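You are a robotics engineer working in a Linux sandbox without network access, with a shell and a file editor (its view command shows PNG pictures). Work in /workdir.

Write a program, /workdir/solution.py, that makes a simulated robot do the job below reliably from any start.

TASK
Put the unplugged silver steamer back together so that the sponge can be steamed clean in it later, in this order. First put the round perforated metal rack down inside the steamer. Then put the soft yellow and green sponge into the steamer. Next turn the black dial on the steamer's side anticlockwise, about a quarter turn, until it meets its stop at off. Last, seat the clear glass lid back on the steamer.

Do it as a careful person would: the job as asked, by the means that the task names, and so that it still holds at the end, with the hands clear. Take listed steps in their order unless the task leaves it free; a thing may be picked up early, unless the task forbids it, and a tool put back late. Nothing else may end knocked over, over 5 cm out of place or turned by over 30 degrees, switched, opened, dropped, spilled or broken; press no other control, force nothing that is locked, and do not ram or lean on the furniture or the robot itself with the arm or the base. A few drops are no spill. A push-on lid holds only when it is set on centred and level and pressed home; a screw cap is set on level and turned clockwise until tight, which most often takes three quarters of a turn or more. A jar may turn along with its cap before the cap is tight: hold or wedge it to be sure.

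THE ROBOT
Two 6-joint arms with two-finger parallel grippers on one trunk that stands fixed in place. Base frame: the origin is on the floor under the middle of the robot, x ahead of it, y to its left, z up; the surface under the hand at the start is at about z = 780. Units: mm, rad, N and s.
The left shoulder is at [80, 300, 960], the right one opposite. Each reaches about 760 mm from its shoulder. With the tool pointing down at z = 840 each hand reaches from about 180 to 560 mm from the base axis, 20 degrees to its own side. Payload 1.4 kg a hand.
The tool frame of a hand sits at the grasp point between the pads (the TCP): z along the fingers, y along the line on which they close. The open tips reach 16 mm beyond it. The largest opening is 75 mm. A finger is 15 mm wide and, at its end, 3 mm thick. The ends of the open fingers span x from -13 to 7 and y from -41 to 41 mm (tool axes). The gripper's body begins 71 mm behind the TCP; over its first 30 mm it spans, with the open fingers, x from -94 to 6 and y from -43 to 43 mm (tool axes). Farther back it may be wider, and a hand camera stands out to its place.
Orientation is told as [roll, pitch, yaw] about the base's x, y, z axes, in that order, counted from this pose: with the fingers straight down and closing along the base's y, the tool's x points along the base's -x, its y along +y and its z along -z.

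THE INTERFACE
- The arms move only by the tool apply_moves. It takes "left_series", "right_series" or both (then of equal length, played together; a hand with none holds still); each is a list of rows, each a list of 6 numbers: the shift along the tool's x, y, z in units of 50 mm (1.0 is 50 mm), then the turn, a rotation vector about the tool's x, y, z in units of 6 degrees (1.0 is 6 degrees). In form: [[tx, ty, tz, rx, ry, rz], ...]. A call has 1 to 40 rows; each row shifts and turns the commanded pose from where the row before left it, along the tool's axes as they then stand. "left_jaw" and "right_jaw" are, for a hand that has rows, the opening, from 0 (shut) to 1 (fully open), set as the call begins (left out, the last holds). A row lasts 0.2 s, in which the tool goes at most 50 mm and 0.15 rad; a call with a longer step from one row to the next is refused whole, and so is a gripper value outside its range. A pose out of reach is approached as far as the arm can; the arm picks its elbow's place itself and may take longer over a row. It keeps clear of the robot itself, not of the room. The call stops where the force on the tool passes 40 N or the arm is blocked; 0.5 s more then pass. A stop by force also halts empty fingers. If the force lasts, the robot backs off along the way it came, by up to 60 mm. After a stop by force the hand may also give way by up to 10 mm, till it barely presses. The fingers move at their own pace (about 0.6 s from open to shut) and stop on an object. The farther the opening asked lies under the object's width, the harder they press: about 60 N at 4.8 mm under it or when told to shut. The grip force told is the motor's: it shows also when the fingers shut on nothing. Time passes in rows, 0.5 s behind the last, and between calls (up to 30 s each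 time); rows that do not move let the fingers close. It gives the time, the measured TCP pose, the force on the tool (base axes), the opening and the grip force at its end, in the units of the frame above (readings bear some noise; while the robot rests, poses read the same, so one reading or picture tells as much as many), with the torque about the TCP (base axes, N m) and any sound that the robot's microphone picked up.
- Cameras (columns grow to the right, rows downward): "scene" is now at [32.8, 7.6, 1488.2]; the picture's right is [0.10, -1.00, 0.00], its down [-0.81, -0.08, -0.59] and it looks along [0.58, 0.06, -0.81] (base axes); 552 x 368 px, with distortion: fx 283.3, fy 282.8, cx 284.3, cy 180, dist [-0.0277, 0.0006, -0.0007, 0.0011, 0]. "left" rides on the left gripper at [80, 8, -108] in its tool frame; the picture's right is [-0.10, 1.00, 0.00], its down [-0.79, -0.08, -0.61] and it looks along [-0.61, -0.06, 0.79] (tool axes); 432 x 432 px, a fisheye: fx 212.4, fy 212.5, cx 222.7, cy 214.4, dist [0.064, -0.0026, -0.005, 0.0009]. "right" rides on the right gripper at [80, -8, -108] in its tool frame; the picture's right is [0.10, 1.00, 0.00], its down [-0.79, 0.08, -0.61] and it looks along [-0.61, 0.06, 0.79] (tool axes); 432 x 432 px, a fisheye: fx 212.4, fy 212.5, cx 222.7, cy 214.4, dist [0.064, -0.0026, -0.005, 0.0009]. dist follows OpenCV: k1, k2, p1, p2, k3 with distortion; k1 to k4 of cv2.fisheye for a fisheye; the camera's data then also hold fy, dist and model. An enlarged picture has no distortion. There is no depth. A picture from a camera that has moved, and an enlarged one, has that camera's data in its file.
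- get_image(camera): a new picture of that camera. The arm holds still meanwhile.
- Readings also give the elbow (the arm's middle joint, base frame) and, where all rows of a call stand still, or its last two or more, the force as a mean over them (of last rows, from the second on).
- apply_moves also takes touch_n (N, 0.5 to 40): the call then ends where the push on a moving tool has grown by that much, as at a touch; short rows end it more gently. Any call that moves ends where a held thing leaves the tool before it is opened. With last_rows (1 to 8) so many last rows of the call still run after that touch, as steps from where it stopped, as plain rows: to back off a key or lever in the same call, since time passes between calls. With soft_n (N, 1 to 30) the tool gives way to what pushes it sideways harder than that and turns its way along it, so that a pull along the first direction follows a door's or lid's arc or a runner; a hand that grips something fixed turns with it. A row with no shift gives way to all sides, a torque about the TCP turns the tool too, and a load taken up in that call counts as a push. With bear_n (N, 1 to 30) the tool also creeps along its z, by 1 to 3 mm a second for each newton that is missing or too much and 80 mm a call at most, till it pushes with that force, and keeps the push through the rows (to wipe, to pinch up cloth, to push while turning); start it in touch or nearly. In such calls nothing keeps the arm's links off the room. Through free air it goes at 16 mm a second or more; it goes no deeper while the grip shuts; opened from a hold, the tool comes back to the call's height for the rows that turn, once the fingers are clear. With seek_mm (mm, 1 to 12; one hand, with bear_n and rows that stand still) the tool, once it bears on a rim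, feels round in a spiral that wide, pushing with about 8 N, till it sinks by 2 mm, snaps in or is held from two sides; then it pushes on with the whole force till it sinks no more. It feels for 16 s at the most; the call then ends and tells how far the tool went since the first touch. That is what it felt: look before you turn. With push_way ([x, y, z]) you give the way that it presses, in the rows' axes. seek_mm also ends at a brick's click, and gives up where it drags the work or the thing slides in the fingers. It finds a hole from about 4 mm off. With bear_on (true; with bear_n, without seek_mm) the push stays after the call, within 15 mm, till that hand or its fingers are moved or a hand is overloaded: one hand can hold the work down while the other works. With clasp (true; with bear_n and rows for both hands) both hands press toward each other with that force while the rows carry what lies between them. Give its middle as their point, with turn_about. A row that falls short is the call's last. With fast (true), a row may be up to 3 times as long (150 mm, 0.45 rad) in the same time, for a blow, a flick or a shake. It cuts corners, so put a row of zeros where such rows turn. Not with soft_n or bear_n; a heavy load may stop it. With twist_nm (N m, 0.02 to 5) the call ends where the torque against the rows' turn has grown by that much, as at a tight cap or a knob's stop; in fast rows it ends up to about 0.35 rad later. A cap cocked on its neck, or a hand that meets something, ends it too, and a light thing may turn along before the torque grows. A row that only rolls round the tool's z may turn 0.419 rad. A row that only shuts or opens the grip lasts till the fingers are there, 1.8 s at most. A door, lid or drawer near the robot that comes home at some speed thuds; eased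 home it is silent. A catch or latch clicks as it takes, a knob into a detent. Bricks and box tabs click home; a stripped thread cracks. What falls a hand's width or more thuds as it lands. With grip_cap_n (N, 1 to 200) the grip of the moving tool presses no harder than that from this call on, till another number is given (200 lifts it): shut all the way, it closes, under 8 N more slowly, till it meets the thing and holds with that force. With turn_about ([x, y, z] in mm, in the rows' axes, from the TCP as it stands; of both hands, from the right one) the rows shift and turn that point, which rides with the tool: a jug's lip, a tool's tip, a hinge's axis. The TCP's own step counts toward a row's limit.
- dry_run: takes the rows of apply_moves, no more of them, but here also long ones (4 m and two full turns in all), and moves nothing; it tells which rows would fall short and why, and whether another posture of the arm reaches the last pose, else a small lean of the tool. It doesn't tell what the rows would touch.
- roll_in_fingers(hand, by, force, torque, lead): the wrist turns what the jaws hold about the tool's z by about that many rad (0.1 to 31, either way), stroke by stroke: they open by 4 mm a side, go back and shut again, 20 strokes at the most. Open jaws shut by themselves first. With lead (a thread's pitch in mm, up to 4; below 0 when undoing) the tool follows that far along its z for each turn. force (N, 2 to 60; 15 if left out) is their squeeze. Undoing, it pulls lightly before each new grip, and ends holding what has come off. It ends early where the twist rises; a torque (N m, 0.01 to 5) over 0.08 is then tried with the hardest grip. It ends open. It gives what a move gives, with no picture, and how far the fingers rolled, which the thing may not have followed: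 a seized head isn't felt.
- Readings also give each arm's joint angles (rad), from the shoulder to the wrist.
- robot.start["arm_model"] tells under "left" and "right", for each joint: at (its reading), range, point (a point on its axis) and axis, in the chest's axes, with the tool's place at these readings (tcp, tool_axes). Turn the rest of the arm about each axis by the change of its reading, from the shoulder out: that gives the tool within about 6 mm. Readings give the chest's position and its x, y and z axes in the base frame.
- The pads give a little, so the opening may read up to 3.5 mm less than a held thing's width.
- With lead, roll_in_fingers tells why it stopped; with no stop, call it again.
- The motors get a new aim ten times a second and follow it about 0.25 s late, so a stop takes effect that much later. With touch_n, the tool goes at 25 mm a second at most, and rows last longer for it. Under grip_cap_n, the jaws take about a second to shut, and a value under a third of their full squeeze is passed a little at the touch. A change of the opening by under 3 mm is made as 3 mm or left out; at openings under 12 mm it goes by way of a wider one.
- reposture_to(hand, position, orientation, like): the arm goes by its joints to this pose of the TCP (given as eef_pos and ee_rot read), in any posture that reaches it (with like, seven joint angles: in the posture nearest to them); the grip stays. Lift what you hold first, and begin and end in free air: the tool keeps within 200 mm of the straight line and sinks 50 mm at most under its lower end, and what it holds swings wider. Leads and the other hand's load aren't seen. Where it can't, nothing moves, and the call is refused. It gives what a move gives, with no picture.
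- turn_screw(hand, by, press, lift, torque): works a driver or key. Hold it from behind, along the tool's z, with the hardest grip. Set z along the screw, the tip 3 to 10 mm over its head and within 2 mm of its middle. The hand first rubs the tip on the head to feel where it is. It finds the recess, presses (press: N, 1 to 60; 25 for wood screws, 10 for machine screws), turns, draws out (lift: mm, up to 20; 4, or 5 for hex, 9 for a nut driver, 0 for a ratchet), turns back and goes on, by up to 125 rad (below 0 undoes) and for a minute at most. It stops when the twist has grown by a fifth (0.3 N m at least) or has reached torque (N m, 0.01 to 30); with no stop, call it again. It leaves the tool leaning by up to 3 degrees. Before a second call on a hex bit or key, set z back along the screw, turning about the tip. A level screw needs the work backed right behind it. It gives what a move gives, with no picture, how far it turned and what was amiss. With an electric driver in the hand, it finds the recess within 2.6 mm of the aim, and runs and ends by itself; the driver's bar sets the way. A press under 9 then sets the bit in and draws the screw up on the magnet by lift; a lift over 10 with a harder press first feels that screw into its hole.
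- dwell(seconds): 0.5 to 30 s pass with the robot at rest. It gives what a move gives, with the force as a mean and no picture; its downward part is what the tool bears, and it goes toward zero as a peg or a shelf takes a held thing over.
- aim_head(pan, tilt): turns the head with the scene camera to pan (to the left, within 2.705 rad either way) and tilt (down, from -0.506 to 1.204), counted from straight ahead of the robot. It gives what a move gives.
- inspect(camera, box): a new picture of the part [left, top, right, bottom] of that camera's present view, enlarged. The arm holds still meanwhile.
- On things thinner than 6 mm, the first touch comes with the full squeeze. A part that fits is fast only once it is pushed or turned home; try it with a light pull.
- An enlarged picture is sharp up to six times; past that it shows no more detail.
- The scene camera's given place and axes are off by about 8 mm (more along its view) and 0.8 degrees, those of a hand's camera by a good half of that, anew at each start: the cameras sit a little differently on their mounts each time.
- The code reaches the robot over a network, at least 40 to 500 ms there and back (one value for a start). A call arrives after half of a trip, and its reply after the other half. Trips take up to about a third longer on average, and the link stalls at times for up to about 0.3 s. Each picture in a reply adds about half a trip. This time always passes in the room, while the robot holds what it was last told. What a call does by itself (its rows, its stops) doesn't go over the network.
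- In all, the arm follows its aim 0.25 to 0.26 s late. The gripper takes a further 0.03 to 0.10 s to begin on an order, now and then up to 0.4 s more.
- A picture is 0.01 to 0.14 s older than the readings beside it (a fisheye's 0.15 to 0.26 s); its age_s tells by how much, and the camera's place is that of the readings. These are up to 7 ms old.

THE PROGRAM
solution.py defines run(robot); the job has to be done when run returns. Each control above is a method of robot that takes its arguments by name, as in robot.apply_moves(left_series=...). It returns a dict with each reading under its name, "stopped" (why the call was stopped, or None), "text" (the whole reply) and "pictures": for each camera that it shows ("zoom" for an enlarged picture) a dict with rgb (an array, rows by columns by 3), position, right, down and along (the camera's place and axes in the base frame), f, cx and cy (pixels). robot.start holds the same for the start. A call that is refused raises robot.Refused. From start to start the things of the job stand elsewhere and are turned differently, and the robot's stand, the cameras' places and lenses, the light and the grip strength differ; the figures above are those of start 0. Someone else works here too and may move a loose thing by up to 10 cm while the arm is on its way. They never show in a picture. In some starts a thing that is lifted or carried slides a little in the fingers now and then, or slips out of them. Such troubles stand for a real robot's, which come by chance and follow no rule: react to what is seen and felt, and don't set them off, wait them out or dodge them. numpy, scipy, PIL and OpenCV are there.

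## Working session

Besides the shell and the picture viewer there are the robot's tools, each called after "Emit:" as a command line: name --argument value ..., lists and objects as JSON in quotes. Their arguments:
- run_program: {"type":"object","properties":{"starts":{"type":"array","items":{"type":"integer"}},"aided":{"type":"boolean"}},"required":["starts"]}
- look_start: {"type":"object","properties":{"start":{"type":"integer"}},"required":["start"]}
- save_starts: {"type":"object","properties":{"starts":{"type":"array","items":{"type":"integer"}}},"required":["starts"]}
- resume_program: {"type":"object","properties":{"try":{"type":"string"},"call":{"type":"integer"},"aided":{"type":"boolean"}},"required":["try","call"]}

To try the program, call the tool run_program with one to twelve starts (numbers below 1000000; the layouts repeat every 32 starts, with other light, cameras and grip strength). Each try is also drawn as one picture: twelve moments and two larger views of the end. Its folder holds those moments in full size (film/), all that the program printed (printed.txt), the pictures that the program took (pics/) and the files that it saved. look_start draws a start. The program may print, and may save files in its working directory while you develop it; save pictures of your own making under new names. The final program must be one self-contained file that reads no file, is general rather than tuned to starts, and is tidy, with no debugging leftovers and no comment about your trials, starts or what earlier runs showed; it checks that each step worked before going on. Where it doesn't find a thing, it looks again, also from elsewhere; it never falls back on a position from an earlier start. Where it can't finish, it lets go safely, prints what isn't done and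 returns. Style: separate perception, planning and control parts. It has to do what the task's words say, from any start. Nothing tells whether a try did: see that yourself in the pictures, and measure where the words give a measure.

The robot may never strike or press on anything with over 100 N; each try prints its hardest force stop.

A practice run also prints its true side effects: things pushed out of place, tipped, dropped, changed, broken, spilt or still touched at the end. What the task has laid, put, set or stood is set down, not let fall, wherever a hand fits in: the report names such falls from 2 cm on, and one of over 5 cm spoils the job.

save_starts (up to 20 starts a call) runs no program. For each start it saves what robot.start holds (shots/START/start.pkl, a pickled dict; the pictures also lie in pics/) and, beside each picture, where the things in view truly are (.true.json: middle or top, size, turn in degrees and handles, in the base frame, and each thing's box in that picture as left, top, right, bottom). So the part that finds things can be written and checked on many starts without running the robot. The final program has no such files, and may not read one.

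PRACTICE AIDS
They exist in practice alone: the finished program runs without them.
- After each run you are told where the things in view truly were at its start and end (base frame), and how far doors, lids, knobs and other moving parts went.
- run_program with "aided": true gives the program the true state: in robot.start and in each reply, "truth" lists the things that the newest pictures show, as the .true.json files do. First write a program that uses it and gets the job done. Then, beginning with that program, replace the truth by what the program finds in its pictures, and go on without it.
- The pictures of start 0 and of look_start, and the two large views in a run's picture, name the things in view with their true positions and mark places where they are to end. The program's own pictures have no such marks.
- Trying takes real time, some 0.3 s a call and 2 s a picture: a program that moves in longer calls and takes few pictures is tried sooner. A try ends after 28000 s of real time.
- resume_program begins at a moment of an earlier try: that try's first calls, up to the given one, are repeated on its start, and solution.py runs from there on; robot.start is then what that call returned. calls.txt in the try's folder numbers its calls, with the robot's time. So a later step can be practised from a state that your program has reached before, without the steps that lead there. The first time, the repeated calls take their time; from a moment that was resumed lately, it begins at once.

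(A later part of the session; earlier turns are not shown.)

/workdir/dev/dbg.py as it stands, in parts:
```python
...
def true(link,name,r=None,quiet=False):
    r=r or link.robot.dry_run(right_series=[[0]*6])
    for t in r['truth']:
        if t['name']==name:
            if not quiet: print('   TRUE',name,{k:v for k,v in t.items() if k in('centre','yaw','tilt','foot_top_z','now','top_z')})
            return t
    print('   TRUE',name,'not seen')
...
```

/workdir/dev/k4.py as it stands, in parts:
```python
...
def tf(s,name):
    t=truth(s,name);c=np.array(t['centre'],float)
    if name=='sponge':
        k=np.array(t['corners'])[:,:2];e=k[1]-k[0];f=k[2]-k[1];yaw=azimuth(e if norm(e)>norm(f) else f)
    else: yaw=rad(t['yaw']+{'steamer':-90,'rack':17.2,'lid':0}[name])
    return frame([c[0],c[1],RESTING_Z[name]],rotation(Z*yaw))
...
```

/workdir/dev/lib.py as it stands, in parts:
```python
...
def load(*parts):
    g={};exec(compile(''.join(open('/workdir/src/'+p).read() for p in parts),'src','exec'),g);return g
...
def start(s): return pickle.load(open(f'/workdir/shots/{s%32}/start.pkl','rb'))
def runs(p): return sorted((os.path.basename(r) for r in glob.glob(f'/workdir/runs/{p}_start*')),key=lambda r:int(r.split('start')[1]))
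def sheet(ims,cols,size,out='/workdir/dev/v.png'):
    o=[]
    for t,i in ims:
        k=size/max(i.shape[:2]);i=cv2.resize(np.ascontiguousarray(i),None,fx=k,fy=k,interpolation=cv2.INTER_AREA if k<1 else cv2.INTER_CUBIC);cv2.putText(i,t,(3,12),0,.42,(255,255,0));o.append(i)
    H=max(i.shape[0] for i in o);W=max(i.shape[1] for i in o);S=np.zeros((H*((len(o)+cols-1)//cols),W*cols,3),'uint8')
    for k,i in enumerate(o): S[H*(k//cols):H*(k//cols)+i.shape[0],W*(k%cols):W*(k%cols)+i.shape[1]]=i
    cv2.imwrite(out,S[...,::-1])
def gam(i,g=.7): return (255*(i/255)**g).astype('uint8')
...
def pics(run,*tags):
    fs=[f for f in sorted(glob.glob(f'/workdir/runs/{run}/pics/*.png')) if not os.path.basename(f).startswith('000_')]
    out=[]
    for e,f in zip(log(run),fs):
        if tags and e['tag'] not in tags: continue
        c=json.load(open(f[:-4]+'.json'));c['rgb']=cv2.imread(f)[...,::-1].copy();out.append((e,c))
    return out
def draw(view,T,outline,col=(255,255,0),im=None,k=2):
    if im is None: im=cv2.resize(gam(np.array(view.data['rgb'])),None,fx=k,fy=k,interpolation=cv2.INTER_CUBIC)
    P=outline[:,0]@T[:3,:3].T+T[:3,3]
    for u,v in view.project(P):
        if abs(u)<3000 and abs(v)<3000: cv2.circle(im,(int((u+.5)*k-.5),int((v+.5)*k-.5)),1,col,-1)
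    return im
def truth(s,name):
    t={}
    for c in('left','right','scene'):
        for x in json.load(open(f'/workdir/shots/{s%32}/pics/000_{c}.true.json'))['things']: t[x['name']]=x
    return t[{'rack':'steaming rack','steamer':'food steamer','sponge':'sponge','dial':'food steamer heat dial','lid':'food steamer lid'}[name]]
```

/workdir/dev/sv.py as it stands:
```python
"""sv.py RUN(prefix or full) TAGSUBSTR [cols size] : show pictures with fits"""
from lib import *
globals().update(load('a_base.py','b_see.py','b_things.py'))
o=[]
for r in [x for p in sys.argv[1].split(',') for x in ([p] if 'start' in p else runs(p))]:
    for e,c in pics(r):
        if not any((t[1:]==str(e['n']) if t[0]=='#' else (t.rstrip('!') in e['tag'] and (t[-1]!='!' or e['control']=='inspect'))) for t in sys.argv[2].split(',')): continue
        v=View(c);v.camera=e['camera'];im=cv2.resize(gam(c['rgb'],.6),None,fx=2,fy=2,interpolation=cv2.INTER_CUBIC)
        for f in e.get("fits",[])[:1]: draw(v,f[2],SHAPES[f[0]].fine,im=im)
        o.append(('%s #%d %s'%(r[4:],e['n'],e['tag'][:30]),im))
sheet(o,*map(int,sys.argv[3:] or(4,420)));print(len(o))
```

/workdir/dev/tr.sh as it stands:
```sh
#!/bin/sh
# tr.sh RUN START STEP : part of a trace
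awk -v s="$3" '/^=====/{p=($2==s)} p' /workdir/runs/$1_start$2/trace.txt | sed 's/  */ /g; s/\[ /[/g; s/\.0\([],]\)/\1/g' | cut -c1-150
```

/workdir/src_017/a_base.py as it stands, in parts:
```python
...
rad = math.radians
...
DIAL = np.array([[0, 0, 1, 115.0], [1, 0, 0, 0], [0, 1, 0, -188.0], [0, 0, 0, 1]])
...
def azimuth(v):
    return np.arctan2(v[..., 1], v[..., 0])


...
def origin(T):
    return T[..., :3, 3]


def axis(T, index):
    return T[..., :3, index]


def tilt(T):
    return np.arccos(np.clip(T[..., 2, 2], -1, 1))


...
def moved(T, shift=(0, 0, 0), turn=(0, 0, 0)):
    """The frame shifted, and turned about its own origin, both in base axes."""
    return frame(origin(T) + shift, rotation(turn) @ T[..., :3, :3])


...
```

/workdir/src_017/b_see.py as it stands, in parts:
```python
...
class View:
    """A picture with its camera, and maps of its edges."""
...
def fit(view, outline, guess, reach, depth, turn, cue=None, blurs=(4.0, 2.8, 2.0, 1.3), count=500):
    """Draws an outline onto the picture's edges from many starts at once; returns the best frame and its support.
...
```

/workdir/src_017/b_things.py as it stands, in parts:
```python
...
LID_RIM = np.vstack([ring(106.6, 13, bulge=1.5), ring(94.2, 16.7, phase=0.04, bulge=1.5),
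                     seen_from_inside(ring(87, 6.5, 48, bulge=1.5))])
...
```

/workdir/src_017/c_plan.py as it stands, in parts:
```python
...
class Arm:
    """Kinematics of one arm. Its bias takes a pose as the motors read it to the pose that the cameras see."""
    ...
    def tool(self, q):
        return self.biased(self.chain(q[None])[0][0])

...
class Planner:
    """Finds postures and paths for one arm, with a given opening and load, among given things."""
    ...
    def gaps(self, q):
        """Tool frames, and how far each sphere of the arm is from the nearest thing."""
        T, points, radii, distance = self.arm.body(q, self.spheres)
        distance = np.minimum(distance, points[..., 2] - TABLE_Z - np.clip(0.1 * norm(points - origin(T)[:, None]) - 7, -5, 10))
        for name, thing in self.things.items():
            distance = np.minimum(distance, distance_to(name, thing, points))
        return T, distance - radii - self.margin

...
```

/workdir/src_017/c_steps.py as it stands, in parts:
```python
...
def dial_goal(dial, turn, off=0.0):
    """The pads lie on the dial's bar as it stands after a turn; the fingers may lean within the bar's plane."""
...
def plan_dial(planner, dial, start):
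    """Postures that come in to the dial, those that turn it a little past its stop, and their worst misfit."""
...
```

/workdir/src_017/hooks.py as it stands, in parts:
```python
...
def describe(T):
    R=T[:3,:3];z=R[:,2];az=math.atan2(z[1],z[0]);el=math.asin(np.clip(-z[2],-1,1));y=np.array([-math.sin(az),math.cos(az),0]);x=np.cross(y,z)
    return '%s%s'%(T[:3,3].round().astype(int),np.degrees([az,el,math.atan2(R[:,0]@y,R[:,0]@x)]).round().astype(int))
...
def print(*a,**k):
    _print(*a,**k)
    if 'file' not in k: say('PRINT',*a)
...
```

```bash
cd /workdir/dev; cat > k5.py <<'E'
from k4 import *
globals().update(load('a_base.py','b_see.py','b_things.py','c_plan.py','c_steps.py','d_hand.py','hooks.py'))
import builtins;print=builtins.print
def true_things(s):
    T={n:tf(s,n) for n in('steamer','rack','sponge','lid')}
    c=np.array(truth(s,'dial')['centre']) if any(x['name'].endswith('dial') for c in('left','right','scene') for x in json.load(open(f'/workdir/shots/{s%32}/pics/000_{c}.true.json'))['things']) else None
    d=T['steamer']@DIAL
    # the truth's centre includes the dial: shift back
    T['steamer']=moved(T['steamer'],-axis(T['steamer'],0)*0)
    return T
if __name__=='__main__':
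  for s in map(int,sys.argv[1:]) if sys.argv[1:] else range(32):
    T=true_things(s);d=T['steamer']@DIAL;st=start(s)
    print(s,origin(d)[:2].round(),'az %.0f'%np.degrees(azimuth(-axis(d,2))),end=' ')
    for n in('right','left'):
        A=Arm(st,n);P=Planner(A,{k:T[k] for k in('steamer','lid')},24);a,b,m=plan_dial(P,d,0.0)
        print('|',n[0],'%.0f'%m,*['['+describe(A.tool(q)).split('][')[1] for q in(b[0],b[5],b[-1])],end=' ')
        if sys.argv[1:]:
            print()
            for q,t in zip(b,np.linspace(0,rad(102),11)):
                Tq,g=P.gaps(q[None]);print('    ',np.degrees(q).round(),dial_goal(d,t)(Tq)[0].round(),'gap %.0f at %d/%d'%(g.min(),g.argmin(),g.size))
    print()
E
python k5.py 13; python k5.py
```

```text
13 [374.  44.] az -52 | r 17 [-16   6 -86] [ -16   32 -131] [-43  42 167] 
     [ 71.  59.  89.   3. 173. -26.] [ 1.  1. -0.  1.  5. -7. -1.  2.  0.] gap -0 at 75/89
     [ 71.  57.  91.   6. 169. -31.] [ 3.  1. -0. -0.  3. -8. -1.  3.  0.] gap -0 at 62/89
     [ 71.  56.  90.  12. 164. -37.] [ 1.  1. -0. -1.  2. -8. -0.  3.  0.] gap -0 at 75/89
     [ 71.  54.  89.  19. 158. -41.] [ 1.  1. -0. -1.  1. -8. -0.  3.  0.] gap -0 at 62/89
     [ 70.  54.  87.  27. 152. -46.] [ 1.  0. -0. -1. -1. -9.  0.  4.  0.] gap -0 at 62/89
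     [ 70.  55.  82.  37. 148. -49.] [ 0. -0. -0. -1. -3. -9.  1.  4.  1.] gap 0 at 62/89
     [ 69.  57.  75.  48. 143. -52.] [ 0. -0. -1. -1. -4. -9.  1.  4.  1.] gap 5 at 62/89
     [ 68.  60.  66.  60. 138. -56.] [ 0. -1. -1. -2. -5. -9.  1.  4.  1.] gap 7 at 47/89
     [ 67.  65.  56.  71. 134. -60.] [-0. -1. -1. -2. -6. -9.  1.  4.  1.] gap 6 at 47/89
     [ 67.  70.  46.  82. 132. -65.] [-1. -1. -1. -3. -8. -8.  2.  4.  0.] gap 6 at 47/89
     [ 68.  71.  47.  83. 134. -73.] [ -2.  -1.  -1.  -4. -13.  -8.   3.   3.   0.] gap 3 at 47/89
| l 32 [-60  14 -90] [ -50   37 -130] [-96  39 170] 
     [ 18.  42. 150. -83.  50.  78.] [ 0.  5. -1. -4. 11.  2. -3.  0.  0.] gap -1 at 76/89
     [ 23.  38. 156. -83.  66.  88.] [ 3.  6. -1. -4. 14. -1. -4.  1.  0.] gap -2 at 75/89
     [ 31.  35. 161. -83.  84. 101.] [ 4.  4. -1. -2. 13. -4. -3.  1.  0.] gap -1 at 62/89
     [ 35.  32. 162. -78.  93. 113.] [ 4.  3. -1. -1. 11. -6. -3.  2.  0.] gap -1 at 62/89
     [ 30.  25. 159. -63.  82. 113.] [ 4.  2.  0. -8. 15. -6. -3.  2.  0.] gap -1 at 62/89
     [ 25.  21. 153. -43.  70. 113.] [ 3.  2.  1. -8. 20. -6. -4.  2.  0.] gap -1 at 62/89
     [ 21.  20. 146. -27.  61. 113.] [ 2.  2.  1. -6. 24. -6. -5.  3.  0.] gap -1 at 62/89
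     [ 19.  22. 139. -14.  54. 113.] [ 2.  2.  2. -4. 26. -7. -5.  4.  1.] gap -0 at 62/89
     [ 17.  26. 134.  -4.  48. 113.] [ 2.  2.  2. -3. 27. -7. -6.  4.  3.] gap -0 at 62/89
     [ 15.  29. 128.   5.  42. 113.] [ 3.  2.  2. -3. 27. -8. -5.  5.  5.] gap -0 at 28/89
     [ 14.  31. 123.  17.  40. 113.] [ 6.  2.  1. -3. 27. -9. -5.  5.  8.] gap -1 at 28/89

0 [591. -97.] az 82 | r 18 [81  3 90] [76 18 40] [ 79  27 -13] | l 56 [14  3 85] [14 15 17] [ 21  18 -11] 
1 [ 399. -154.] az 82 | r 21 [77  3 89] [71 17 40] [ 77  26 -13] | l 52 [14  5 84] [15 19 18] [18 21 -9] 
2 [533. -23.] az 4 | r 10 [-9  3 89] [19 21 43] [  0  26 -13] | l 12 [ 3  3 90] [ 7 15 41] [  0  28 -13] 
3 [388.  -0.] az 0 | r 17 [-17   4 -91] [  16   30 -134] [-18  34 167] | l 13 [17  4 91] [ 5 16 41] [ -4  28 -13] 
4 [438. -50.] az 0 | r 15 [-21   3  89] [13 21 43] [ -4  26 -13] | l 13 [-1  3 90] [ 1 15 41] [ -4  28 -13] 
5 [461. -61.] az 76 | r 15 [75  3 90] [76 18 41] [ 73  27 -13] | l 37 [27  6 85] [29 20 28] [ 37  35 -17] 
6 [378.   5.] az -9 | r 16 [-18   5 -91] [   4   31 -134] [-17  33 167] | l 15 [18  5 92] [ 4 18 42] [-13  27 -13] 
7 [ 404. -187.] az 82 | r 24 [71  3 89] [67 17 39] [ 76  26 -13] | l 58 [ 9  6 78] [15  3 25] [13 17 -6] 
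8 [353. -55.] az -1 | r 26 [11 26 93] [15 21 43] [ -3  26 -13] | l 24 [21  7 92] [26 24 44] [ -3  41 -14] 
9 [504. -74.] az 77 | r 16 [76  3 90] [76 18 41] [ 74  27 -13] | l 49 [25  2 88] [27  0 36] [ 30  27 -14] 
10 [ 489. -133.] az 71 | r 17 [70  3 90] [69 18 41] [ 68  27 -13] | l 48 [18  2 87] [21  1 35] [ 20  25 -14] 
11 [466. -32.] az 3 | r 12 [-18   4  89] [17 21 43] [ -1  26 -13] | l 13 [ 2  3 90] [ 4 15 41] [ -1  28 -13] 
12 [ 547. -116.] az 66 | r 15 [65  3 90] [67 19 42] [ 63  27 -13] | l 43 [13  2 88] [16  9 31] [ 20  24 -14] 
13 [374.  44.] az -52 | r 17 [-16   6 -86] [ -16   32 -131] [-43  42 167] | l 32 [-60  14 -90] [ -50   37 -130] [-96  39 170] 
14 [478.  12.] az -10 | r 8 [-11   3  90] [ 7 21 43] [-12  26 -13] | l 10 [-6  3 90] [-3 16 42] [-15  27 -13] 
15 [478.   4.] az 18 | r 13 [-6  5 88] [31 21 43] [ 13  26 -13] | l 16 [17  3 90] [14 13 41] [ 13  27 -13] 
16 [488.  50.] az 0 | r 9 [-1  3 90] [16 21 43] [ -3  26 -13] | l 11 [ 2  3 90] [ 5 16 42] [ -5  27 -13] 
17 [492.  11.] az 0 | r 9 [-9  3 89] [15 21 43] [ -4  26 -13] | l 11 [-1  3 90] [ 4 16 42] [ -5  27 -13] 
18 [488.  50.] az 0 | r 9 [-1  3 90] [16 21 43] [ -3  26 -13] | l 11 [ 2  3 90] [ 5 16 42] [ -5  27 -13] 
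19 [478. -99.] az 15 | r 18 [-25   5  87] [25 20 43] [ 11  26 -13] | l 17 [14  3 90] [10 13 41] [ 11  27 -13] 
20 [476.  46.] az -1 | r 9 [-3  3 90] [15 21 43] [ -4  26 -13] | l 11 [ 3  3 90] [ 4 16 42] [ -6  27 -13] 
21 [488.  -0.] az 0 | r 10 [-12   3  89] [15 21 43] [ -4  26 -13] | l 12 [-1  3 90] [ 4 15 42] [ -5  27 -13] 
22 [ 519. -120.] az 75 | r 17 [74  3 90] [72 18 41] [ 72  27 -13] | l 48 [17  2 87] [20  4 31] [ 21  23 -13] 
23 [511.  28.] az -1 | r 9 [-2  3 90] [15 21 43] [ -4  26 -13] | l 11 [-2  3 90] [ 5 16 42] [ -6  27 -13] 
24 [452. -57.] az 3 | r 13 [-22   4  89] [16 21 43] [ -1  26 -13] | l 13 [ 2  3 90] [ 3 15 41] [ -1  28 -13] 
25 [388.  -0.] az 0 | r 17 [-17   4 -91] [  15   30 -134] [-18  34 167] | l 13 [17  4 91] [ 5 16 41] [ -4  28 -13] 
26 [ 430. -122.] az 61 | r 13 [71  4 90] [65 19 42] [ 57  27 -13] | l 46 [15  2 88] [17  1 38] [ 22  32 -16] 
27 [438.  50.] az 0 | r 10 [-6  3 90] [16 21 43] [ -3  26 -13] | l 11 [ 7  3 90] [ 4 15 42] [ -4  27 -13] 
28 [386. -41.] az 7 | r 20 [-1 21 86] [17 21 42] [  3  26 -13] | l 13 [16  4 91] [ 6 15 41] [  3  27 -13] 
29 [538. 100.] az 0 | r 8 [-1  3 90] [16 21 43] [ -2  26 -13] | l 10 [ 4  3 90] [ 8 16 42] [ -5  27 -13] 
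30 [538.  -0.] az 0 | r 9 [-3  3 90] [16 21 43] [ -4  26 -13] | l 11 [-1  3 90] [ 5 16 42] [ -5  28 -13] 
31 [450.  49.] az 1 | r 9 [-5  3 90] [17 21 43] [ -2  26 -13] | l 11 [ 6  3 90] [ 5 15 42] [ -3  27 -13] 
```

View /workdir/runs/017_start13/film.png

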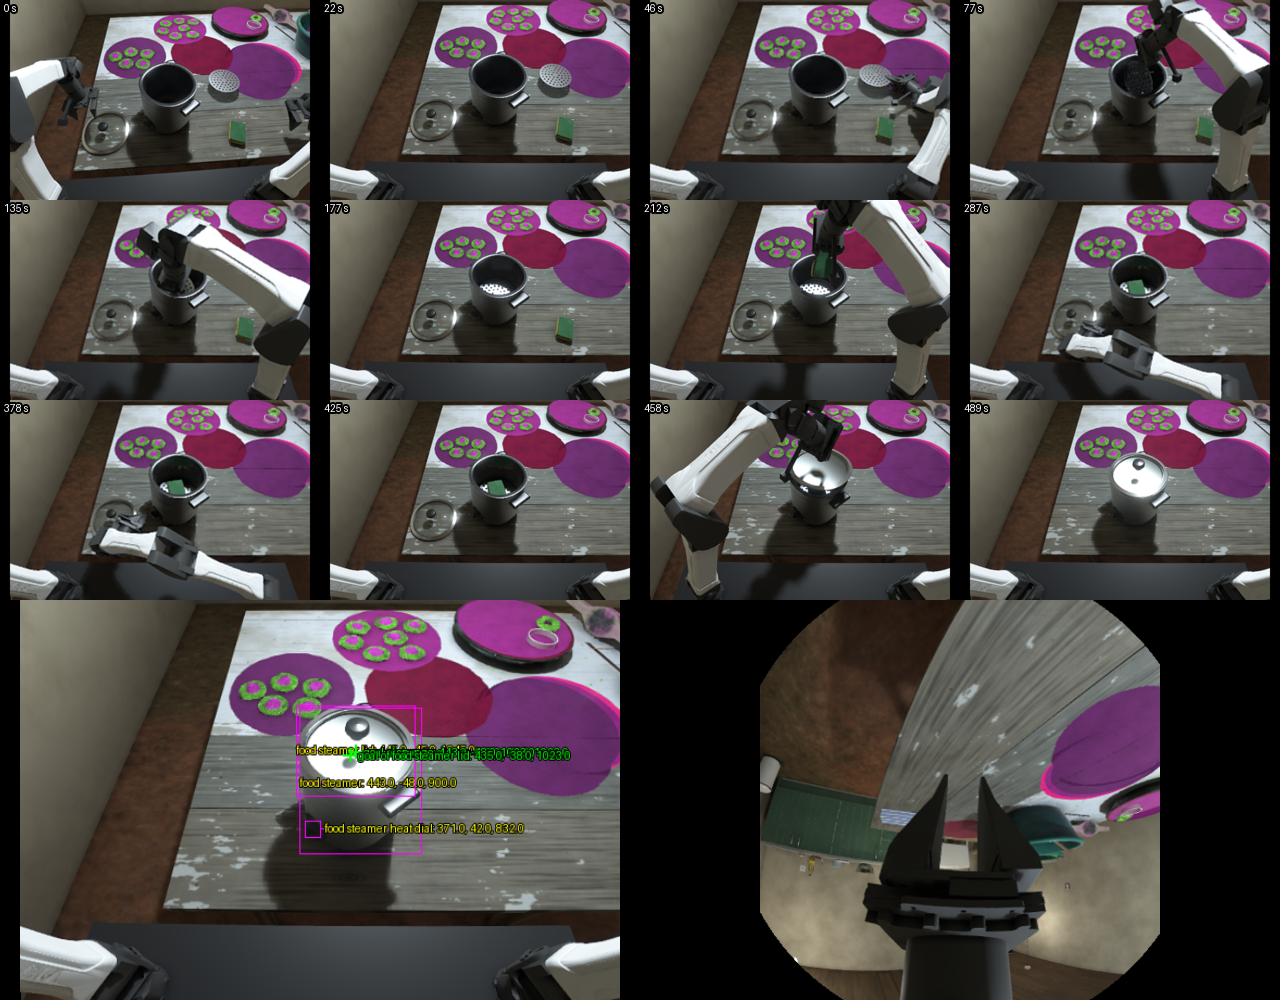

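```bash
cd /workdir; dev/tr.sh 017 25 put_lid | grep -v "stops so far', [0-9])\]" | grep -v 'measure<find 0\.[0-2]' | cut -c1-190 | head -40; grep -h dial_turn runs/017_*/trace.txt runs/016_*/trace.txt | tr -d '\n'; echo; dev/tr.sh 017 5 put_lid | grep 'fit lid\|fit held\|TRUE lid\|PRINT' | cut -c1-170 | sed -n 6,34p
```

```text
===== put_lid
 138 fit lid measure<find 0.60 [254.1 230.4 780.3] yaw -5 tilt 0.3 high 126 off [-4. -4. 0.] [0. 0. -5.]
 140 fit steamer measure<find 0.58 [498.3 -5. 1021.6] yaw 179 tilt 0.6 high 59 off [0. 1. 2.] [1. 0. -91.]
 141 l go<pick_lid [236 274 882][-68 30 1] lag [2 0 1] 0.5 sag [0 0 0 0 0 0] F [1 5 1] op 70.4
 143 fit lid sight<pick_lid 0.35 [263.7 231.3 775.4] yaw 3 tilt 1.5 high -104 off [10. 1. -5.] [-1. 0. 8.]
 144 l pick_lid<put_lid [250 267 868][-77 33 -1] lag [0 0 1] 1.0 sag [0 0 0 0 0 0] F [-1 0 1] op 70.4
 145 fit lid sight<pick_lid 0.29 [249.4 234.5 782.9] yaw -4 tilt 1.7 high 139 off [-5. 4. 3.] [1. 1. 2.]
 146 l pick_lid<put_lid [252 231 836][-83 28 0] lag [1 0 2] 0.5 sag [0 0 0 0 0 0] F [0 2 2] op 70.4
 147 l settle<pick_lid [252 230 837][-83 28 0] lag [2 1 1] 0.2 sag [0 0 -1 1 0 0] F [-2 -1 -1] op 70.4
 TRUE lid c [259, 238, 812] y 84.0 t 0
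 148 l jaw grip<pick_lid [253 230 837][-83 28 0] op 42.6
 TRUE lid c [262, 243, 811] y 82.0 t 0
 !! 149 stopped in row 6 (left hand): the held thing left the tool; the commanded pose is now the measured one [('stopped in row 6 (left hand)', 'the 
 149 l lift<pick_lid [253 231 874][-83 28 0] lag [0 0 0] 0.1 sag [0 0 0 0 0 0] F [0 1 0] op 0.0
PRINT put_lid: the left arm fell short: stopped in row 6 (left hand): the held thing left the tool; the commanded pose is now the measured one
 150 l jaw recover<attempt [254 231 874][-83 28 -1] op 69.9
 151 l go<rest [235 628 1013][61 60 0] lag [-1 -1 -3] 0.6 sag [0 0 0 0 0 0] F [-1 -3 -1] op 69.9
 153 fit lid measure<find 0.60 [255.7 235. 780.3] yaw -8 tilt 0.3 high 119 off [-2. 1. 0.] [0. 0. -8.]
 155 fit steamer measure<find 0.59 [498. -5. 1021.8] yaw 179 tilt 0.6 high 64 off [0. 1. 2.] [1. 0. -91.]
 156 l go<pick_lid [238 278 883][-67 30 0] lag [1 0 0] 0.5 sag [0 0 0 0 0 0] F [0 1 0] op 69.9
 158 fit lid sight<pick_lid 0.35 [264.6 237.7 775.3] yaw -0 tilt 1.4 high -127 off [9. 3. -5.] [-1. 1. 7.]
 159 l pick_lid<put_lid [252 271 869][-76 33 -1] lag [-1 1 0] 0.7 sag [0 0 0 0 0 0] F [-3 -1 1] op 69.9
 160 fit lid sight<pick_lid 0.26 [251.6 237.4 782.6] yaw -6 tilt 1.2 high 148 off [-4. 2. 3.] [1. 1. 1.]
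 161 l pick_lid<put_lid [254 234 837][-82 28 0] lag [2 1 1] 0.4 sag [0 0 0 0 0 0] F [1 0 2] op 69.9
 TRUE lid c [261, 242, 811] y 82.0 t 0
 162 l jaw grip<pick_lid [255 234 836][-82 28 0] op 42.3
 TRUE lid c [265, 247, 850] y 82.0 t 2
 163 l lift<pick_lid [259 238 876][-82 30 2] lag [-3 -3 7] 2.6 sag [0 0 0 0 0 0] F [1 0 -7] op 42.3
 TRUE lid c [253, 243, 888] y 82.0 t 1
 164 l lift<pick_lid [249 235 915][-82 29 -1] lag [7 0 3] 1.8 sag [0 -1 0 2 -1 1] F [0 0 -7] op 42.3
 TRUE lid c [477, -5, 1088] y 124.0 t 2
 165 l go<seat_lid [481 -3 1107][-43 36 -3] lag [17 -3 32] 8.3 sag [0 0 -1 1 -3 0] F [-8 7 -10] op 42.3
 TRUE lid c [477, -5, 1087] y 124.0 t 2
 TRUE lid c [495, -12, 1119] y 126.0 t 5
 167 l settle<seat_lid [498 -6 1138][-40 29 -1] lag [0 0 2] 1.4 sag [0 -1 -3 -3 -1 0] F [-4 3 -9] op 42.3
 168 fit held lid measure<weigh 0.49 [490.8 -18.9 1087.4] yaw 36 tilt 4.7 high -43 off [-6. -14. 6.] [-3. -5. 1.]
 TRUE lid c [502, 2, 1080] y 128.0 t 1
 169 l bring_to<seat_lid [507 7 1100][-38 34 -1] lag [1 -1 0] 0.9 sag [0 -1 -3 -3 -1 0] F [4 -3 0] op 42.3
 170 fit held lid measure<weigh 0.49 [494.2 -3.5 1049.3] yaw 37 tilt 0.9 high 180 off [-2. 0. 0.] [-0. 0. -1.]
 TRUE lid c [504, 1, 1061] y 127.0 t 1
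    dial_turn 0.59 turn -9    dial_turn 0.59 turn -9    dial_turn 0.59 turn -8    dial_turn 0.69 turn -3    dial_turn 0.71 turn 89    dial_turn 0.68 turn -5    dial_turn 0.72 turn 90    dial_turn 0.64 turn -4    dial_turn 0.68 turn 91    dial_turn 0.69 turn -4    dial_turn 0.69 turn 89    dial_turn 0.64 turn -3    dial_turn 0.69 turn 89    dial_turn 0.56 turn -6    dial_turn 0.61 turn 89    dial_turn 0.67 turn -3    dial_turn 0.70 turn 89    dial_turn 0.66 turn -1    dial_turn 0.62 turn 88    dial_turn 0.66 turn -2    dial_turn 0.65 turn 89    dial_turn 0.58 turn -10    dial_turn 0.66 turn 67    dial_turn 0.63 turn 90
 TRUE lid c [383, 355, 887] y -155.0 t 1
 TRUE lid c [468, 48, 1098] y -117.0 t 3
 TRUE lid c [483, 44, 1106] y -116.0 t 2
 TRUE lid c [486, 44, 1108] y -115.0 t 3
 197 fit held lid measure<weigh 0.45 [480.9 39.7 1075.4] yaw 64 tilt 2.8 high -62 off [-5. -5. -6.] [-3. -2. 6.]
 TRUE lid c [489, 47, 1082] y -116.0 t 0
 199 fit held lid measure<weigh 0.38 [492.6 41.6 1037. ] yaw 69 tilt 2.7 high -99 off [9. -4. -12.] [-2. 0. 4.]
 TRUE lid c [485, 49, 1071] y -116.0 t 3
 TRUE lid c [482, 52, 1078] y -116.0 t 3
 202 fit held lid measure<weigh 0.40 [487.8 48.5 1030.6] yaw 68 tilt 0.6 high -24 off [4. 2. -3.] [-0. -1. 0.]
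 TRUE lid c [478, 50, 1076] y -117.0 t 3
 TRUE lid c [478, 50, 1073] y -117.0 t 3
 TRUE lid c [478, 49, 1059] y -116.0 t 3
 206 fit held lid measure<weigh 0.34 [485.2 45.6 1008.7] yaw 72 tilt 0.5 high -158 off [2. -0. -3.] [-0. 0. 4.]
 TRUE lid c [474, 52, 1054] y -116.0 t 4
 TRUE lid c [475, 53, 1050] y -116.0 t 3
 212 fit lid measure<find_lid_on_steamer 0.53 [467.9 50.7 1016.9] yaw -116 tilt 3.0 high 158 off [-17. 4. 3.] [1. 3. -10.]
PRINT put_lid: the lid is not down on its seat
 214 fit lid measure<find 0.12 [738.5 73.7 777.6] yaw -5 tilt 2.5 high 10 off [-23. 14. -2.] [-0. -3. 25.]
 215 fit lid measure<find 0.07 [154.2 -467. 788.1] yaw -60 tilt 1.5 high 109 off [-2. 7. 8.] [1. 1. -30.]
 216 fit lid measure<find 0.08 [464.2 126.9 785.1] yaw -7 tilt 3.3 high -167 off [-16. -5. 5.] [-0. 3. 23.]
 219 fit lid measure<find 0.12 [733.7 88.8 776.1] yaw -16 tilt 3.1 high -38 off [-22. -7. -4.] [-2. -2. 14.]
 220 fit lid measure<find 0.09 [465.8 139.1 777.2] yaw -26 tilt 5.6 high 177 off [-14. 1. -3.] [1. 6. 4.]
 221 fit lid measure<find 0.09 [150.5 -462. 796.1] yaw -32 tilt 2.1 high -147 off [-6. 12. 16.] [-1. 2. -2.]
 224 fit lid measure<find 0.12 [739. 51. 772.7] yaw -54 tilt 4.8 high -87 off [-17. -21. -7.] [-5. -1. -24.]
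 225 fit lid measure<find 0.12 [727.1 23.5 760.5] yaw -40 tilt 3.3 high 33 off [-23. 5. -20.] [3. -2. -40.]
 226 fit lid measure<find 0.18 [491.1 45.5 767.7] yaw -25 tilt 4.6 high 173 off [11. -8. -12.] [1. 5. 5.]
 229 fit lid measure<find_lid_on_steamer 0.52 [467.8 50.8 1016.8] yaw -115 tilt 3.0 high 157 off [-17. 4. 3.] [1. 3. -9.]
 232 fit lid sight<pick_lid 0.40 [474.2 51.9 1017. ] yaw -116 tilt 2.7 high 136 off [6. 1. 0.] [1. -1. -1.]
```

```bash
cd /workdir/dev; python sv.py 017_start5 '#197,#199,#202,#206' 4 400; grep -h 'fit held lid' ../runs/017_*/trace.txt | awk '{printf "%s ",$6}'; echo; dev=1; ./tr.sh 017 5 put_lid | grep -v "stops so far', [0-9])\]" | sed -n '/ 196 /,/ 210 /p' | cut -c1-170
```

```text
4
0.47 0.46 0.49 0.50 0.44 0.42 0.42 0.45 0.49 0.49 0.46 0.49 0.45 0.47 0.46 0.47 0.46 0.44 0.48 0.48 0.44 0.31 0.50 0.47 0.49 0.48 0.52 0.48 0.49 0.45 0.38 0.40 0.34 0.44 0.41 0.40 0.42 0.46 0.47 0.48 0.47 0.43 0.45 0.43 0.42 0.39 0.39 
 196 l settle<seat_lid [486 45 1137][-32 40 0] lag [-2 2 2] 0.5 sag [0 -1 -2 -4 -1 0] F [-1 1 -6] op 43.2
 197 fit held lid measure<weigh 0.45 [480.9 39.7 1075.4] yaw 64 tilt 2.8 high -62 off [-5. -5. -6.] [-3. -2. 6.]
 TRUE lid c [489, 47, 1082] y -116.0 t 0
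 198 l bring_to<seat_lid [490 49 1110][-31 42 1] lag [1 0 0] 0.4 sag [0 -1 -2 -4 -1 0] F [-3 1 -6] op 43.2
 199 fit held lid measure<weigh 0.38 [492.6 41.6 1037. ] yaw 69 tilt 2.7 high -99 off [9. -4. -12.] [-2. 0. 4.]
 TRUE lid c [485, 49, 1071] y -116.0 t 3
 200 l bring_to<seat_lid [485 48 1100][-30 44 4] lag [-3 2 4] 0.6 sag [0 -1 -2 -4 -1 0] F [-2 2 -8] op 43.2
 TRUE lid c [482, 52, 1078] y -116.0 t 3
 201 l settle<seat_lid [482 51 1107][-30 43 5] lag [1 -1 -4] 0.3 sag [0 -2 -2 -3 0 0] F [3 -2 -4] op 43.2
 202 fit held lid measure<weigh 0.40 [487.8 48.5 1030.6] yaw 68 tilt 0.6 high -24 off [4. 2. -3.] [-0. -1. 0.]
 TRUE lid c [478, 50, 1076] y -117.0 t 3
 203 l bring_to<seat_lid [478 50 1105][-30 44 4] lag [1 -1 -3] 0.4 sag [0 -2 -2 -3 0 0] F [0 0 -5] op 43.2
 TRUE lid c [478, 50, 1073] y -117.0 t 3
 204 l settle<seat_lid [478 48 1102][-30 44 5] lag [1 0 0] 0.3 sag [0 -2 -1 -3 0 0] F [0 1 -4] op 43.2
 TRUE lid c [478, 49, 1059] y -116.0 t 3
 205 l bring_to<seat_lid [478 48 1088][-30 44 5] lag [1 1 0] 0.2 sag [0 -2 -1 -3 0 0] F [5 -2 -1] op 43.2
 206 fit held lid measure<weigh 0.34 [485.2 45.6 1008.7] yaw 72 tilt 0.5 high -158 off [2. -0. -3.] [-0. 0. 4.]
 TRUE lid c [474, 52, 1054] y -116.0 t 4
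 207 l seat_lid<put_lid [475 50 1081][-30 46 5] lag [5 -2 7] 1.8 sag [0 0 0 0 0 0] F [3 -1 1] op 43.2
 TRUE lid c [475, 53, 1050] y -116.0 t 3
 208 l jaw seat_lid<put_lid [478 48 1084][-30 45 4] op 70.3
 209 l seat_lid<put_lid [443 70 1155][-30 43 5] lag [0 0 0] 0.3 sag [0 0 0 0 0 0] F [-1 2 -3] op 70.3
 210 l go<rest [235 626 1012][62 60 0] lag [-1 1 -2] 0.4 sag [0 0 0 0 0 0] F [1 2 2] op 70.3
```

View /workdir/dev/v.png

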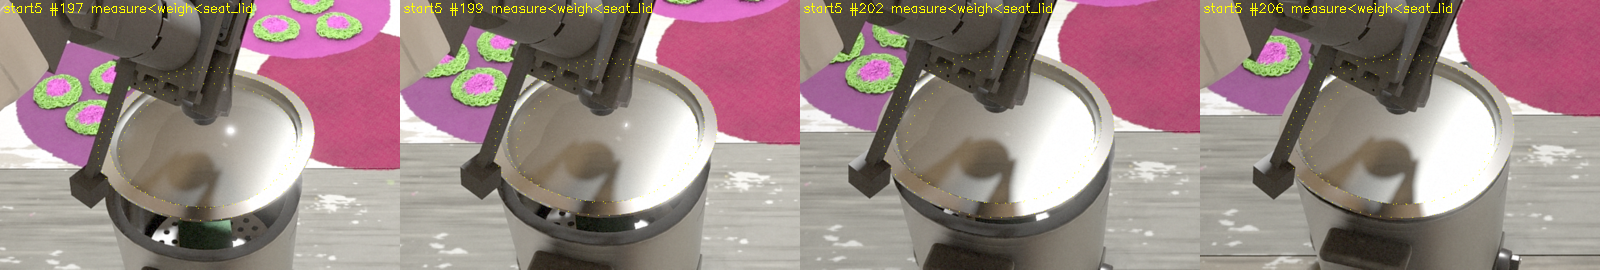

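```bash
cd /workdir/dev; cat > t13.py <<'E'
from lib import *
globals().update(load('a_base.py','b_see.py','b_things.py'))
o=[]
for r in runs('017')+runs('016'):
  for e,c in pics(r):
    for f in e.get('fits',[]):
        if f[0]!='held lid' or 'lid' not in e['truth'] or 'steamer' not in e['truth']: continue
        v=View(c);v.camera=e['camera'];t=e['truth']
        S=e['things']['steamer'];ts=np.array(t['steamer']['centre'],float)
        d=np.array(t['lid']['centre'],float)
        off=(origin(S)-ts)*[1,1,0]
        T0=f[2];true=d+off-31.5*Z
        G=moved(T0,true-origin(T0))
        T1,q1=fit(v,LID_RIM,G,2,1,[.03,.03,.06],None,(2.8,2,1.3),100)
        print(r[4:],e['n'],'old %.2f'%f[3],(origin(T0)-true).round(),'near truth %.2f'%q1,(origin(T1)-true).round(),'guess',(origin(f[1])-true).round(),'tilt %.1f/%s'%(np.degrees(tilt(T0)),t['lid']['tilt']))
        if r=='017_start5' and e['n'] in(199,206):
            im=cv2.resize(gam(c['rgb'],1.),None,fx=2,fy=2,interpolation=cv2.INTER_CUBIC);draw(v,T0,LID_RIM,(255,0,0),im);draw(v,T1,LID_RIM,(0,0,255),im);o.append((r,im))
sheet(o,2,900)
E
python t13.py
```

```text
start2 153 old 0.44 [-1. -1. -1.] near truth 0.44 [-1. -1. -1.] guess [  4. -14.  13.] tilt 3.7/4
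start2 157 old 0.42 [-0. -1. -0.] near truth 0.42 [-0. -1. -0.] guess [ 0. -0. -5.] tilt 3.7/4
start2 161 old 0.42 [-1. -1. -0.] near truth 0.42 [-0. -1. -0.] guess [-1. -2. -1.] tilt 2.8/3
start2 167 old 0.45 [-3.  0. -1.] near truth 0.45 [-2.  0. -2.] guess [-1.  1. -0.] tilt 0.4/0
start5 197 old 0.45 [-2. -2. -1.] near truth 0.45 [-1. -2. -1.] guess [4. 3. 5.] tilt 2.8/3
start5 199 old 0.38 [  7.  -3. -13.] near truth 0.40 [-2. -1. -2.] guess [-2.  1. -1.] tilt 2.7/0
start5 202 old 0.40 [  9.  -1. -16.] near truth 0.38 [-2.  1. -2.] guess [  5.  -3. -13.] tilt 0.6/3
start5 206 old 0.34 [ 10.  -1. -19.] near truth 0.38 [-2.  2. -1.] guess [  9.  -1. -16.] tilt 0.5/3
start5 243 old 0.44 [-2. -1. -2.] near truth 0.43 [-2. -1. -2.] guess [4. 5. 1.] tilt 1.7/1
start5 246 old 0.41 [-3. -0. -2.] near truth 0.40 [-2. -0. -2.] guess [-2.  1. -3.] tilt 0.3/1
start5 248 old 0.40 [-4.  0. -0.] near truth 0.40 [-3.  0. -2.] guess [-3. -0. -2.] tilt 1.4/2
start5 253 old 0.42 [-4. -0. -0.] near truth 0.40 [-2.  0. -2.] guess [-3. -0. -1.] tilt 0.7/0
start6 114 old 0.46 [-1. -0. -1.] near truth 0.46 [-1. -0. -1.] guess [12. 14. -2.] tilt 0.9/0
start6 117 old 0.47 [-3.  1. -1.] near truth 0.47 [-2.  1. -2.] guess [-2.  1. -2.] tilt 1.3/1
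start6 119 old 0.48 [-3.  0. -1.] near truth 0.48 [-2. -0. -2.] guess [-3.  0. -0.] tilt 1.0/1
start6 123 old 0.47 [-0. -0. -2.] near truth 0.47 [-1. -0. -1.] guess [-2.  0. -1.] tilt 0.7/1
start6 125 old 0.43 [-0. -1. -2.] near truth 0.43 [-1. -1. -1.] guess [-1. -1. -1.] tilt 0.8/1
start7 151 old 0.45 [-2. -1. -1.] near truth 0.45 [-2. -1. -1.] guess [-1.  0. -5.] tilt 4.0/4
start7 153 old 0.43 [-4.  1. -1.] near truth 0.43 [-3.  1. -2.] guess [-5.  0. -1.] tilt 1.1/1
start7 156 old 0.42 [-4.  1. -1.] near truth 0.42 [-3.  1. -2.] guess [-4.  1. -0.] tilt 0.8/1
start7 162 old 0.39 [-1. -0. -1.] near truth 0.39 [-1. -0. -1.] guess [-2.  0. -0.] tilt 0.9/1
start7 164 old 0.39 [-2. -0. -2.] near truth 0.39 [-2.  0. -1.] guess [-2. -0. -1.] tilt 1.1/1
start13 185 old 0.47 [-3. -0. -1.] near truth 0.47 [-2. -0. -2.] guess [2. 5. 1.] tilt 1.2/1
start13 187 old 0.46 [-4.  1. -2.] near truth 0.45 [-3.  1. -2.] guess [-3.  2. -0.] tilt 2.4/2
start13 189 old 0.49 [-3.  0. -2.] near truth 0.49 [-3.  0. -2.] guess [-3. -1. -1.] tilt 2.1/2
start13 193 old 0.50 [-2. -0. -2.] near truth 0.50 [-2. -0. -2.] guess [-4. -2. -3.] tilt 0.6/1
start25 168 old 0.49 [-0. -1. -0.] near truth 0.49 [-0. -1. -0.] guess [ 6. 13. -6.] tilt 4.7/5
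start25 170 old 0.49 [-4.  0.  1.] near truth 0.48 [-2.  0. -1.] guess [-2.  0.  0.] tilt 0.9/1
start25 172 old 0.46 [-4.  0.  1.] near truth 0.45 [-2.  0. -1.] guess [-4.  0.  1.] tilt 1.4/1
start25 178 old 0.49 [-1.  0.  0.] near truth 0.49 [-1.  0. -0.] guess [-3.  1.  1.] tilt 0.7/1
start25 180 old 0.45 [-0. -0. -1.] near truth 0.45 [-1. -0. -1.] guess [-2. -1.  0.] tilt 1.5/2
start25 182 old 0.47 [-1.  0.  0.] near truth 0.47 [-1.  0. -1.] guess [-1. -1. -1.] tilt 1.4/2
start25 184 old 0.46 [-1.  0. -0.] near truth 0.46 [-0.  0. -0.] guess [-1.  0. -0.] tilt 1.6/2
start25 186 old 0.47 [-1. -0. -1.] near truth 0.47 [-1. -0. -1.] guess [-1.  0. -1.] tilt 1.8/2
start28 144 old 0.46 [-4.  0.  0.] near truth 0.44 [-2. -0. -1.] guess [10. -2. 18.] tilt 2.5/2
start28 146 old 0.44 [-3.  1. -1.] near truth 0.45 [-2.  1. -2.] guess [-2.  1. -0.] tilt 1.1/1
start28 149 old 0.48 [-2.  0.  0.] near truth 0.47 [-1.  0. -1.] guess [-3. -0.  1.] tilt 1.7/2
start28 155 old 0.48 [-1.  0. -1.] near truth 0.49 [-1.  0. -1.] guess [-2. -1. -1.] tilt 0.8/1
start28 157 old 0.44 [-0.  0. -1.] near truth 0.44 [-0.  0. -1.] guess [-1. -1. -0.] tilt 0.9/1
start29 245 old 0.31 [-15.  -7.  15.] near truth 0.37 [-1.  1. -2.] guess [ 16. -14.  20.] tilt 3.9/2
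start29 249 old 0.50 [-2.  0.  0.] near truth 0.50 [-1.  1. -1.] guess [-13.  -5.  14.] tilt 1.3/2
start29 253 old 0.47 [-4.  0.  1.] near truth 0.47 [-2.  1. -1.] guess [-9. -1. -2.] tilt 1.5/1
start29 259 old 0.49 [-2.  0. -1.] near truth 0.50 [-1.  0. -1.] guess [-5. -1. -1.] tilt 0.6/1
start29 261 old 0.48 [-1. -1. -1.] near truth 0.48 [-1. -1. -1.] guess [-2. -1. -2.] tilt 1.2/1
start29 263 old 0.52 [-1. -1. -1.] near truth 0.52 [-1. -1. -1.] guess [-1. -1. -1.] tilt 1.4/1
start29 265 old 0.48 [-1. -1. -1.] near truth 0.47 [-1. -1. -1.] guess [-0. -0. -2.] tilt 1.8/2
start29 267 old 0.49 [-0. -1. -1.] near truth 0.49 [-0. -1. -1.] guess [ 0.  1. -2.] tilt 1.9/2
start1 155 old 0.53 [-0.  1. -1.] near truth 0.52 [-0.  1. -1.] guess [ 4. 11. -5.] tilt 4.9/5
start1 160 old 0.46 [-3.  1. -1.] near truth 0.46 [-2.  1. -1.] guess [-3.  0.  1.] tilt 0.3/0
start1 162 old 0.45 [-2.  0. -2.] near truth 0.44 [-2.  1. -2.] guess [-3.  1. -1.] tilt 0.5/1
start1 165 old 0.45 [-2.  0. -2.] near truth 0.45 [-2.  0. -2.] guess [-2.  1. -3.] tilt 0.2/1
start1 167 old 0.45 [-1.  0. -2.] near truth 0.45 [-1.  0. -1.] guess [-2.  0. -2.] tilt 1.5/2
start1 169 old 0.46 [-1.  1. -1.] near truth 0.46 [-1.  1. -1.] guess [-2.  1. -3.] tilt 1.9/2
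start3 143 old 0.47 [ 2.  0. -1.] near truth 0.45 [ 1.  0. -0.] guess [ 12.   6. -10.] tilt 2.4/3
start3 147 old 0.49 [-0.  0. -1.] near truth 0.49 [-1.  0. -1.] guess [-0. -2. -0.] tilt 0.8/1
start3 149 old 0.47 [-1.  0. -1.] near truth 0.46 [-1.  0. -1.] guess [-1. -0. -1.] tilt 1.2/1
start3 152 old 0.47 [ 0.  0. -1.] near truth 0.48 [-0.  0. -1.] guess [-0.  0. -1.] tilt 0.7/1
start3 154 old 0.51 [-0. -0. -0.] near truth 0.51 [-0. -0. -0.] guess [ 1.  2. -1.] tilt 0.2/0
start3 156 old 0.50 [ 0. -0. -1.] near truth 0.50 [-0. -0. -0.] guess [-0. -0. -2.] tilt 0.4/0
start8 164 old 0.49 [-4.  1. -1.] near truth 0.48 [-3.  1. -2.] guess [-7.  0. 13.] tilt 2.0/2
start8 167 old 0.45 [ 1. -0. -7.] near truth 0.46 [-2.  1. -2.] guess [-3.  3. -0.] tilt 0.9/1
start8 169 old 0.44 [ 2.  0. -6.] near truth 0.44 [-2.  2. -2.] guess [ 2.  0. -6.] tilt 0.6/2
start8 171 old 0.43 [ 0. -0. -5.] near truth 0.42 [-2.  1. -2.] guess [ 2. -0. -6.] tilt 0.8/2
start8 173 old 0.47 [-1.  0. -4.] near truth 0.47 [-2.  1. -2.] guess [-0. -0. -5.] tilt 0.6/1
start8 175 old 0.42 [-6.  1.  4.] near truth 0.42 [-2.  0. -1.] guess [-1. -0. -6.] tilt 0.8/0
```

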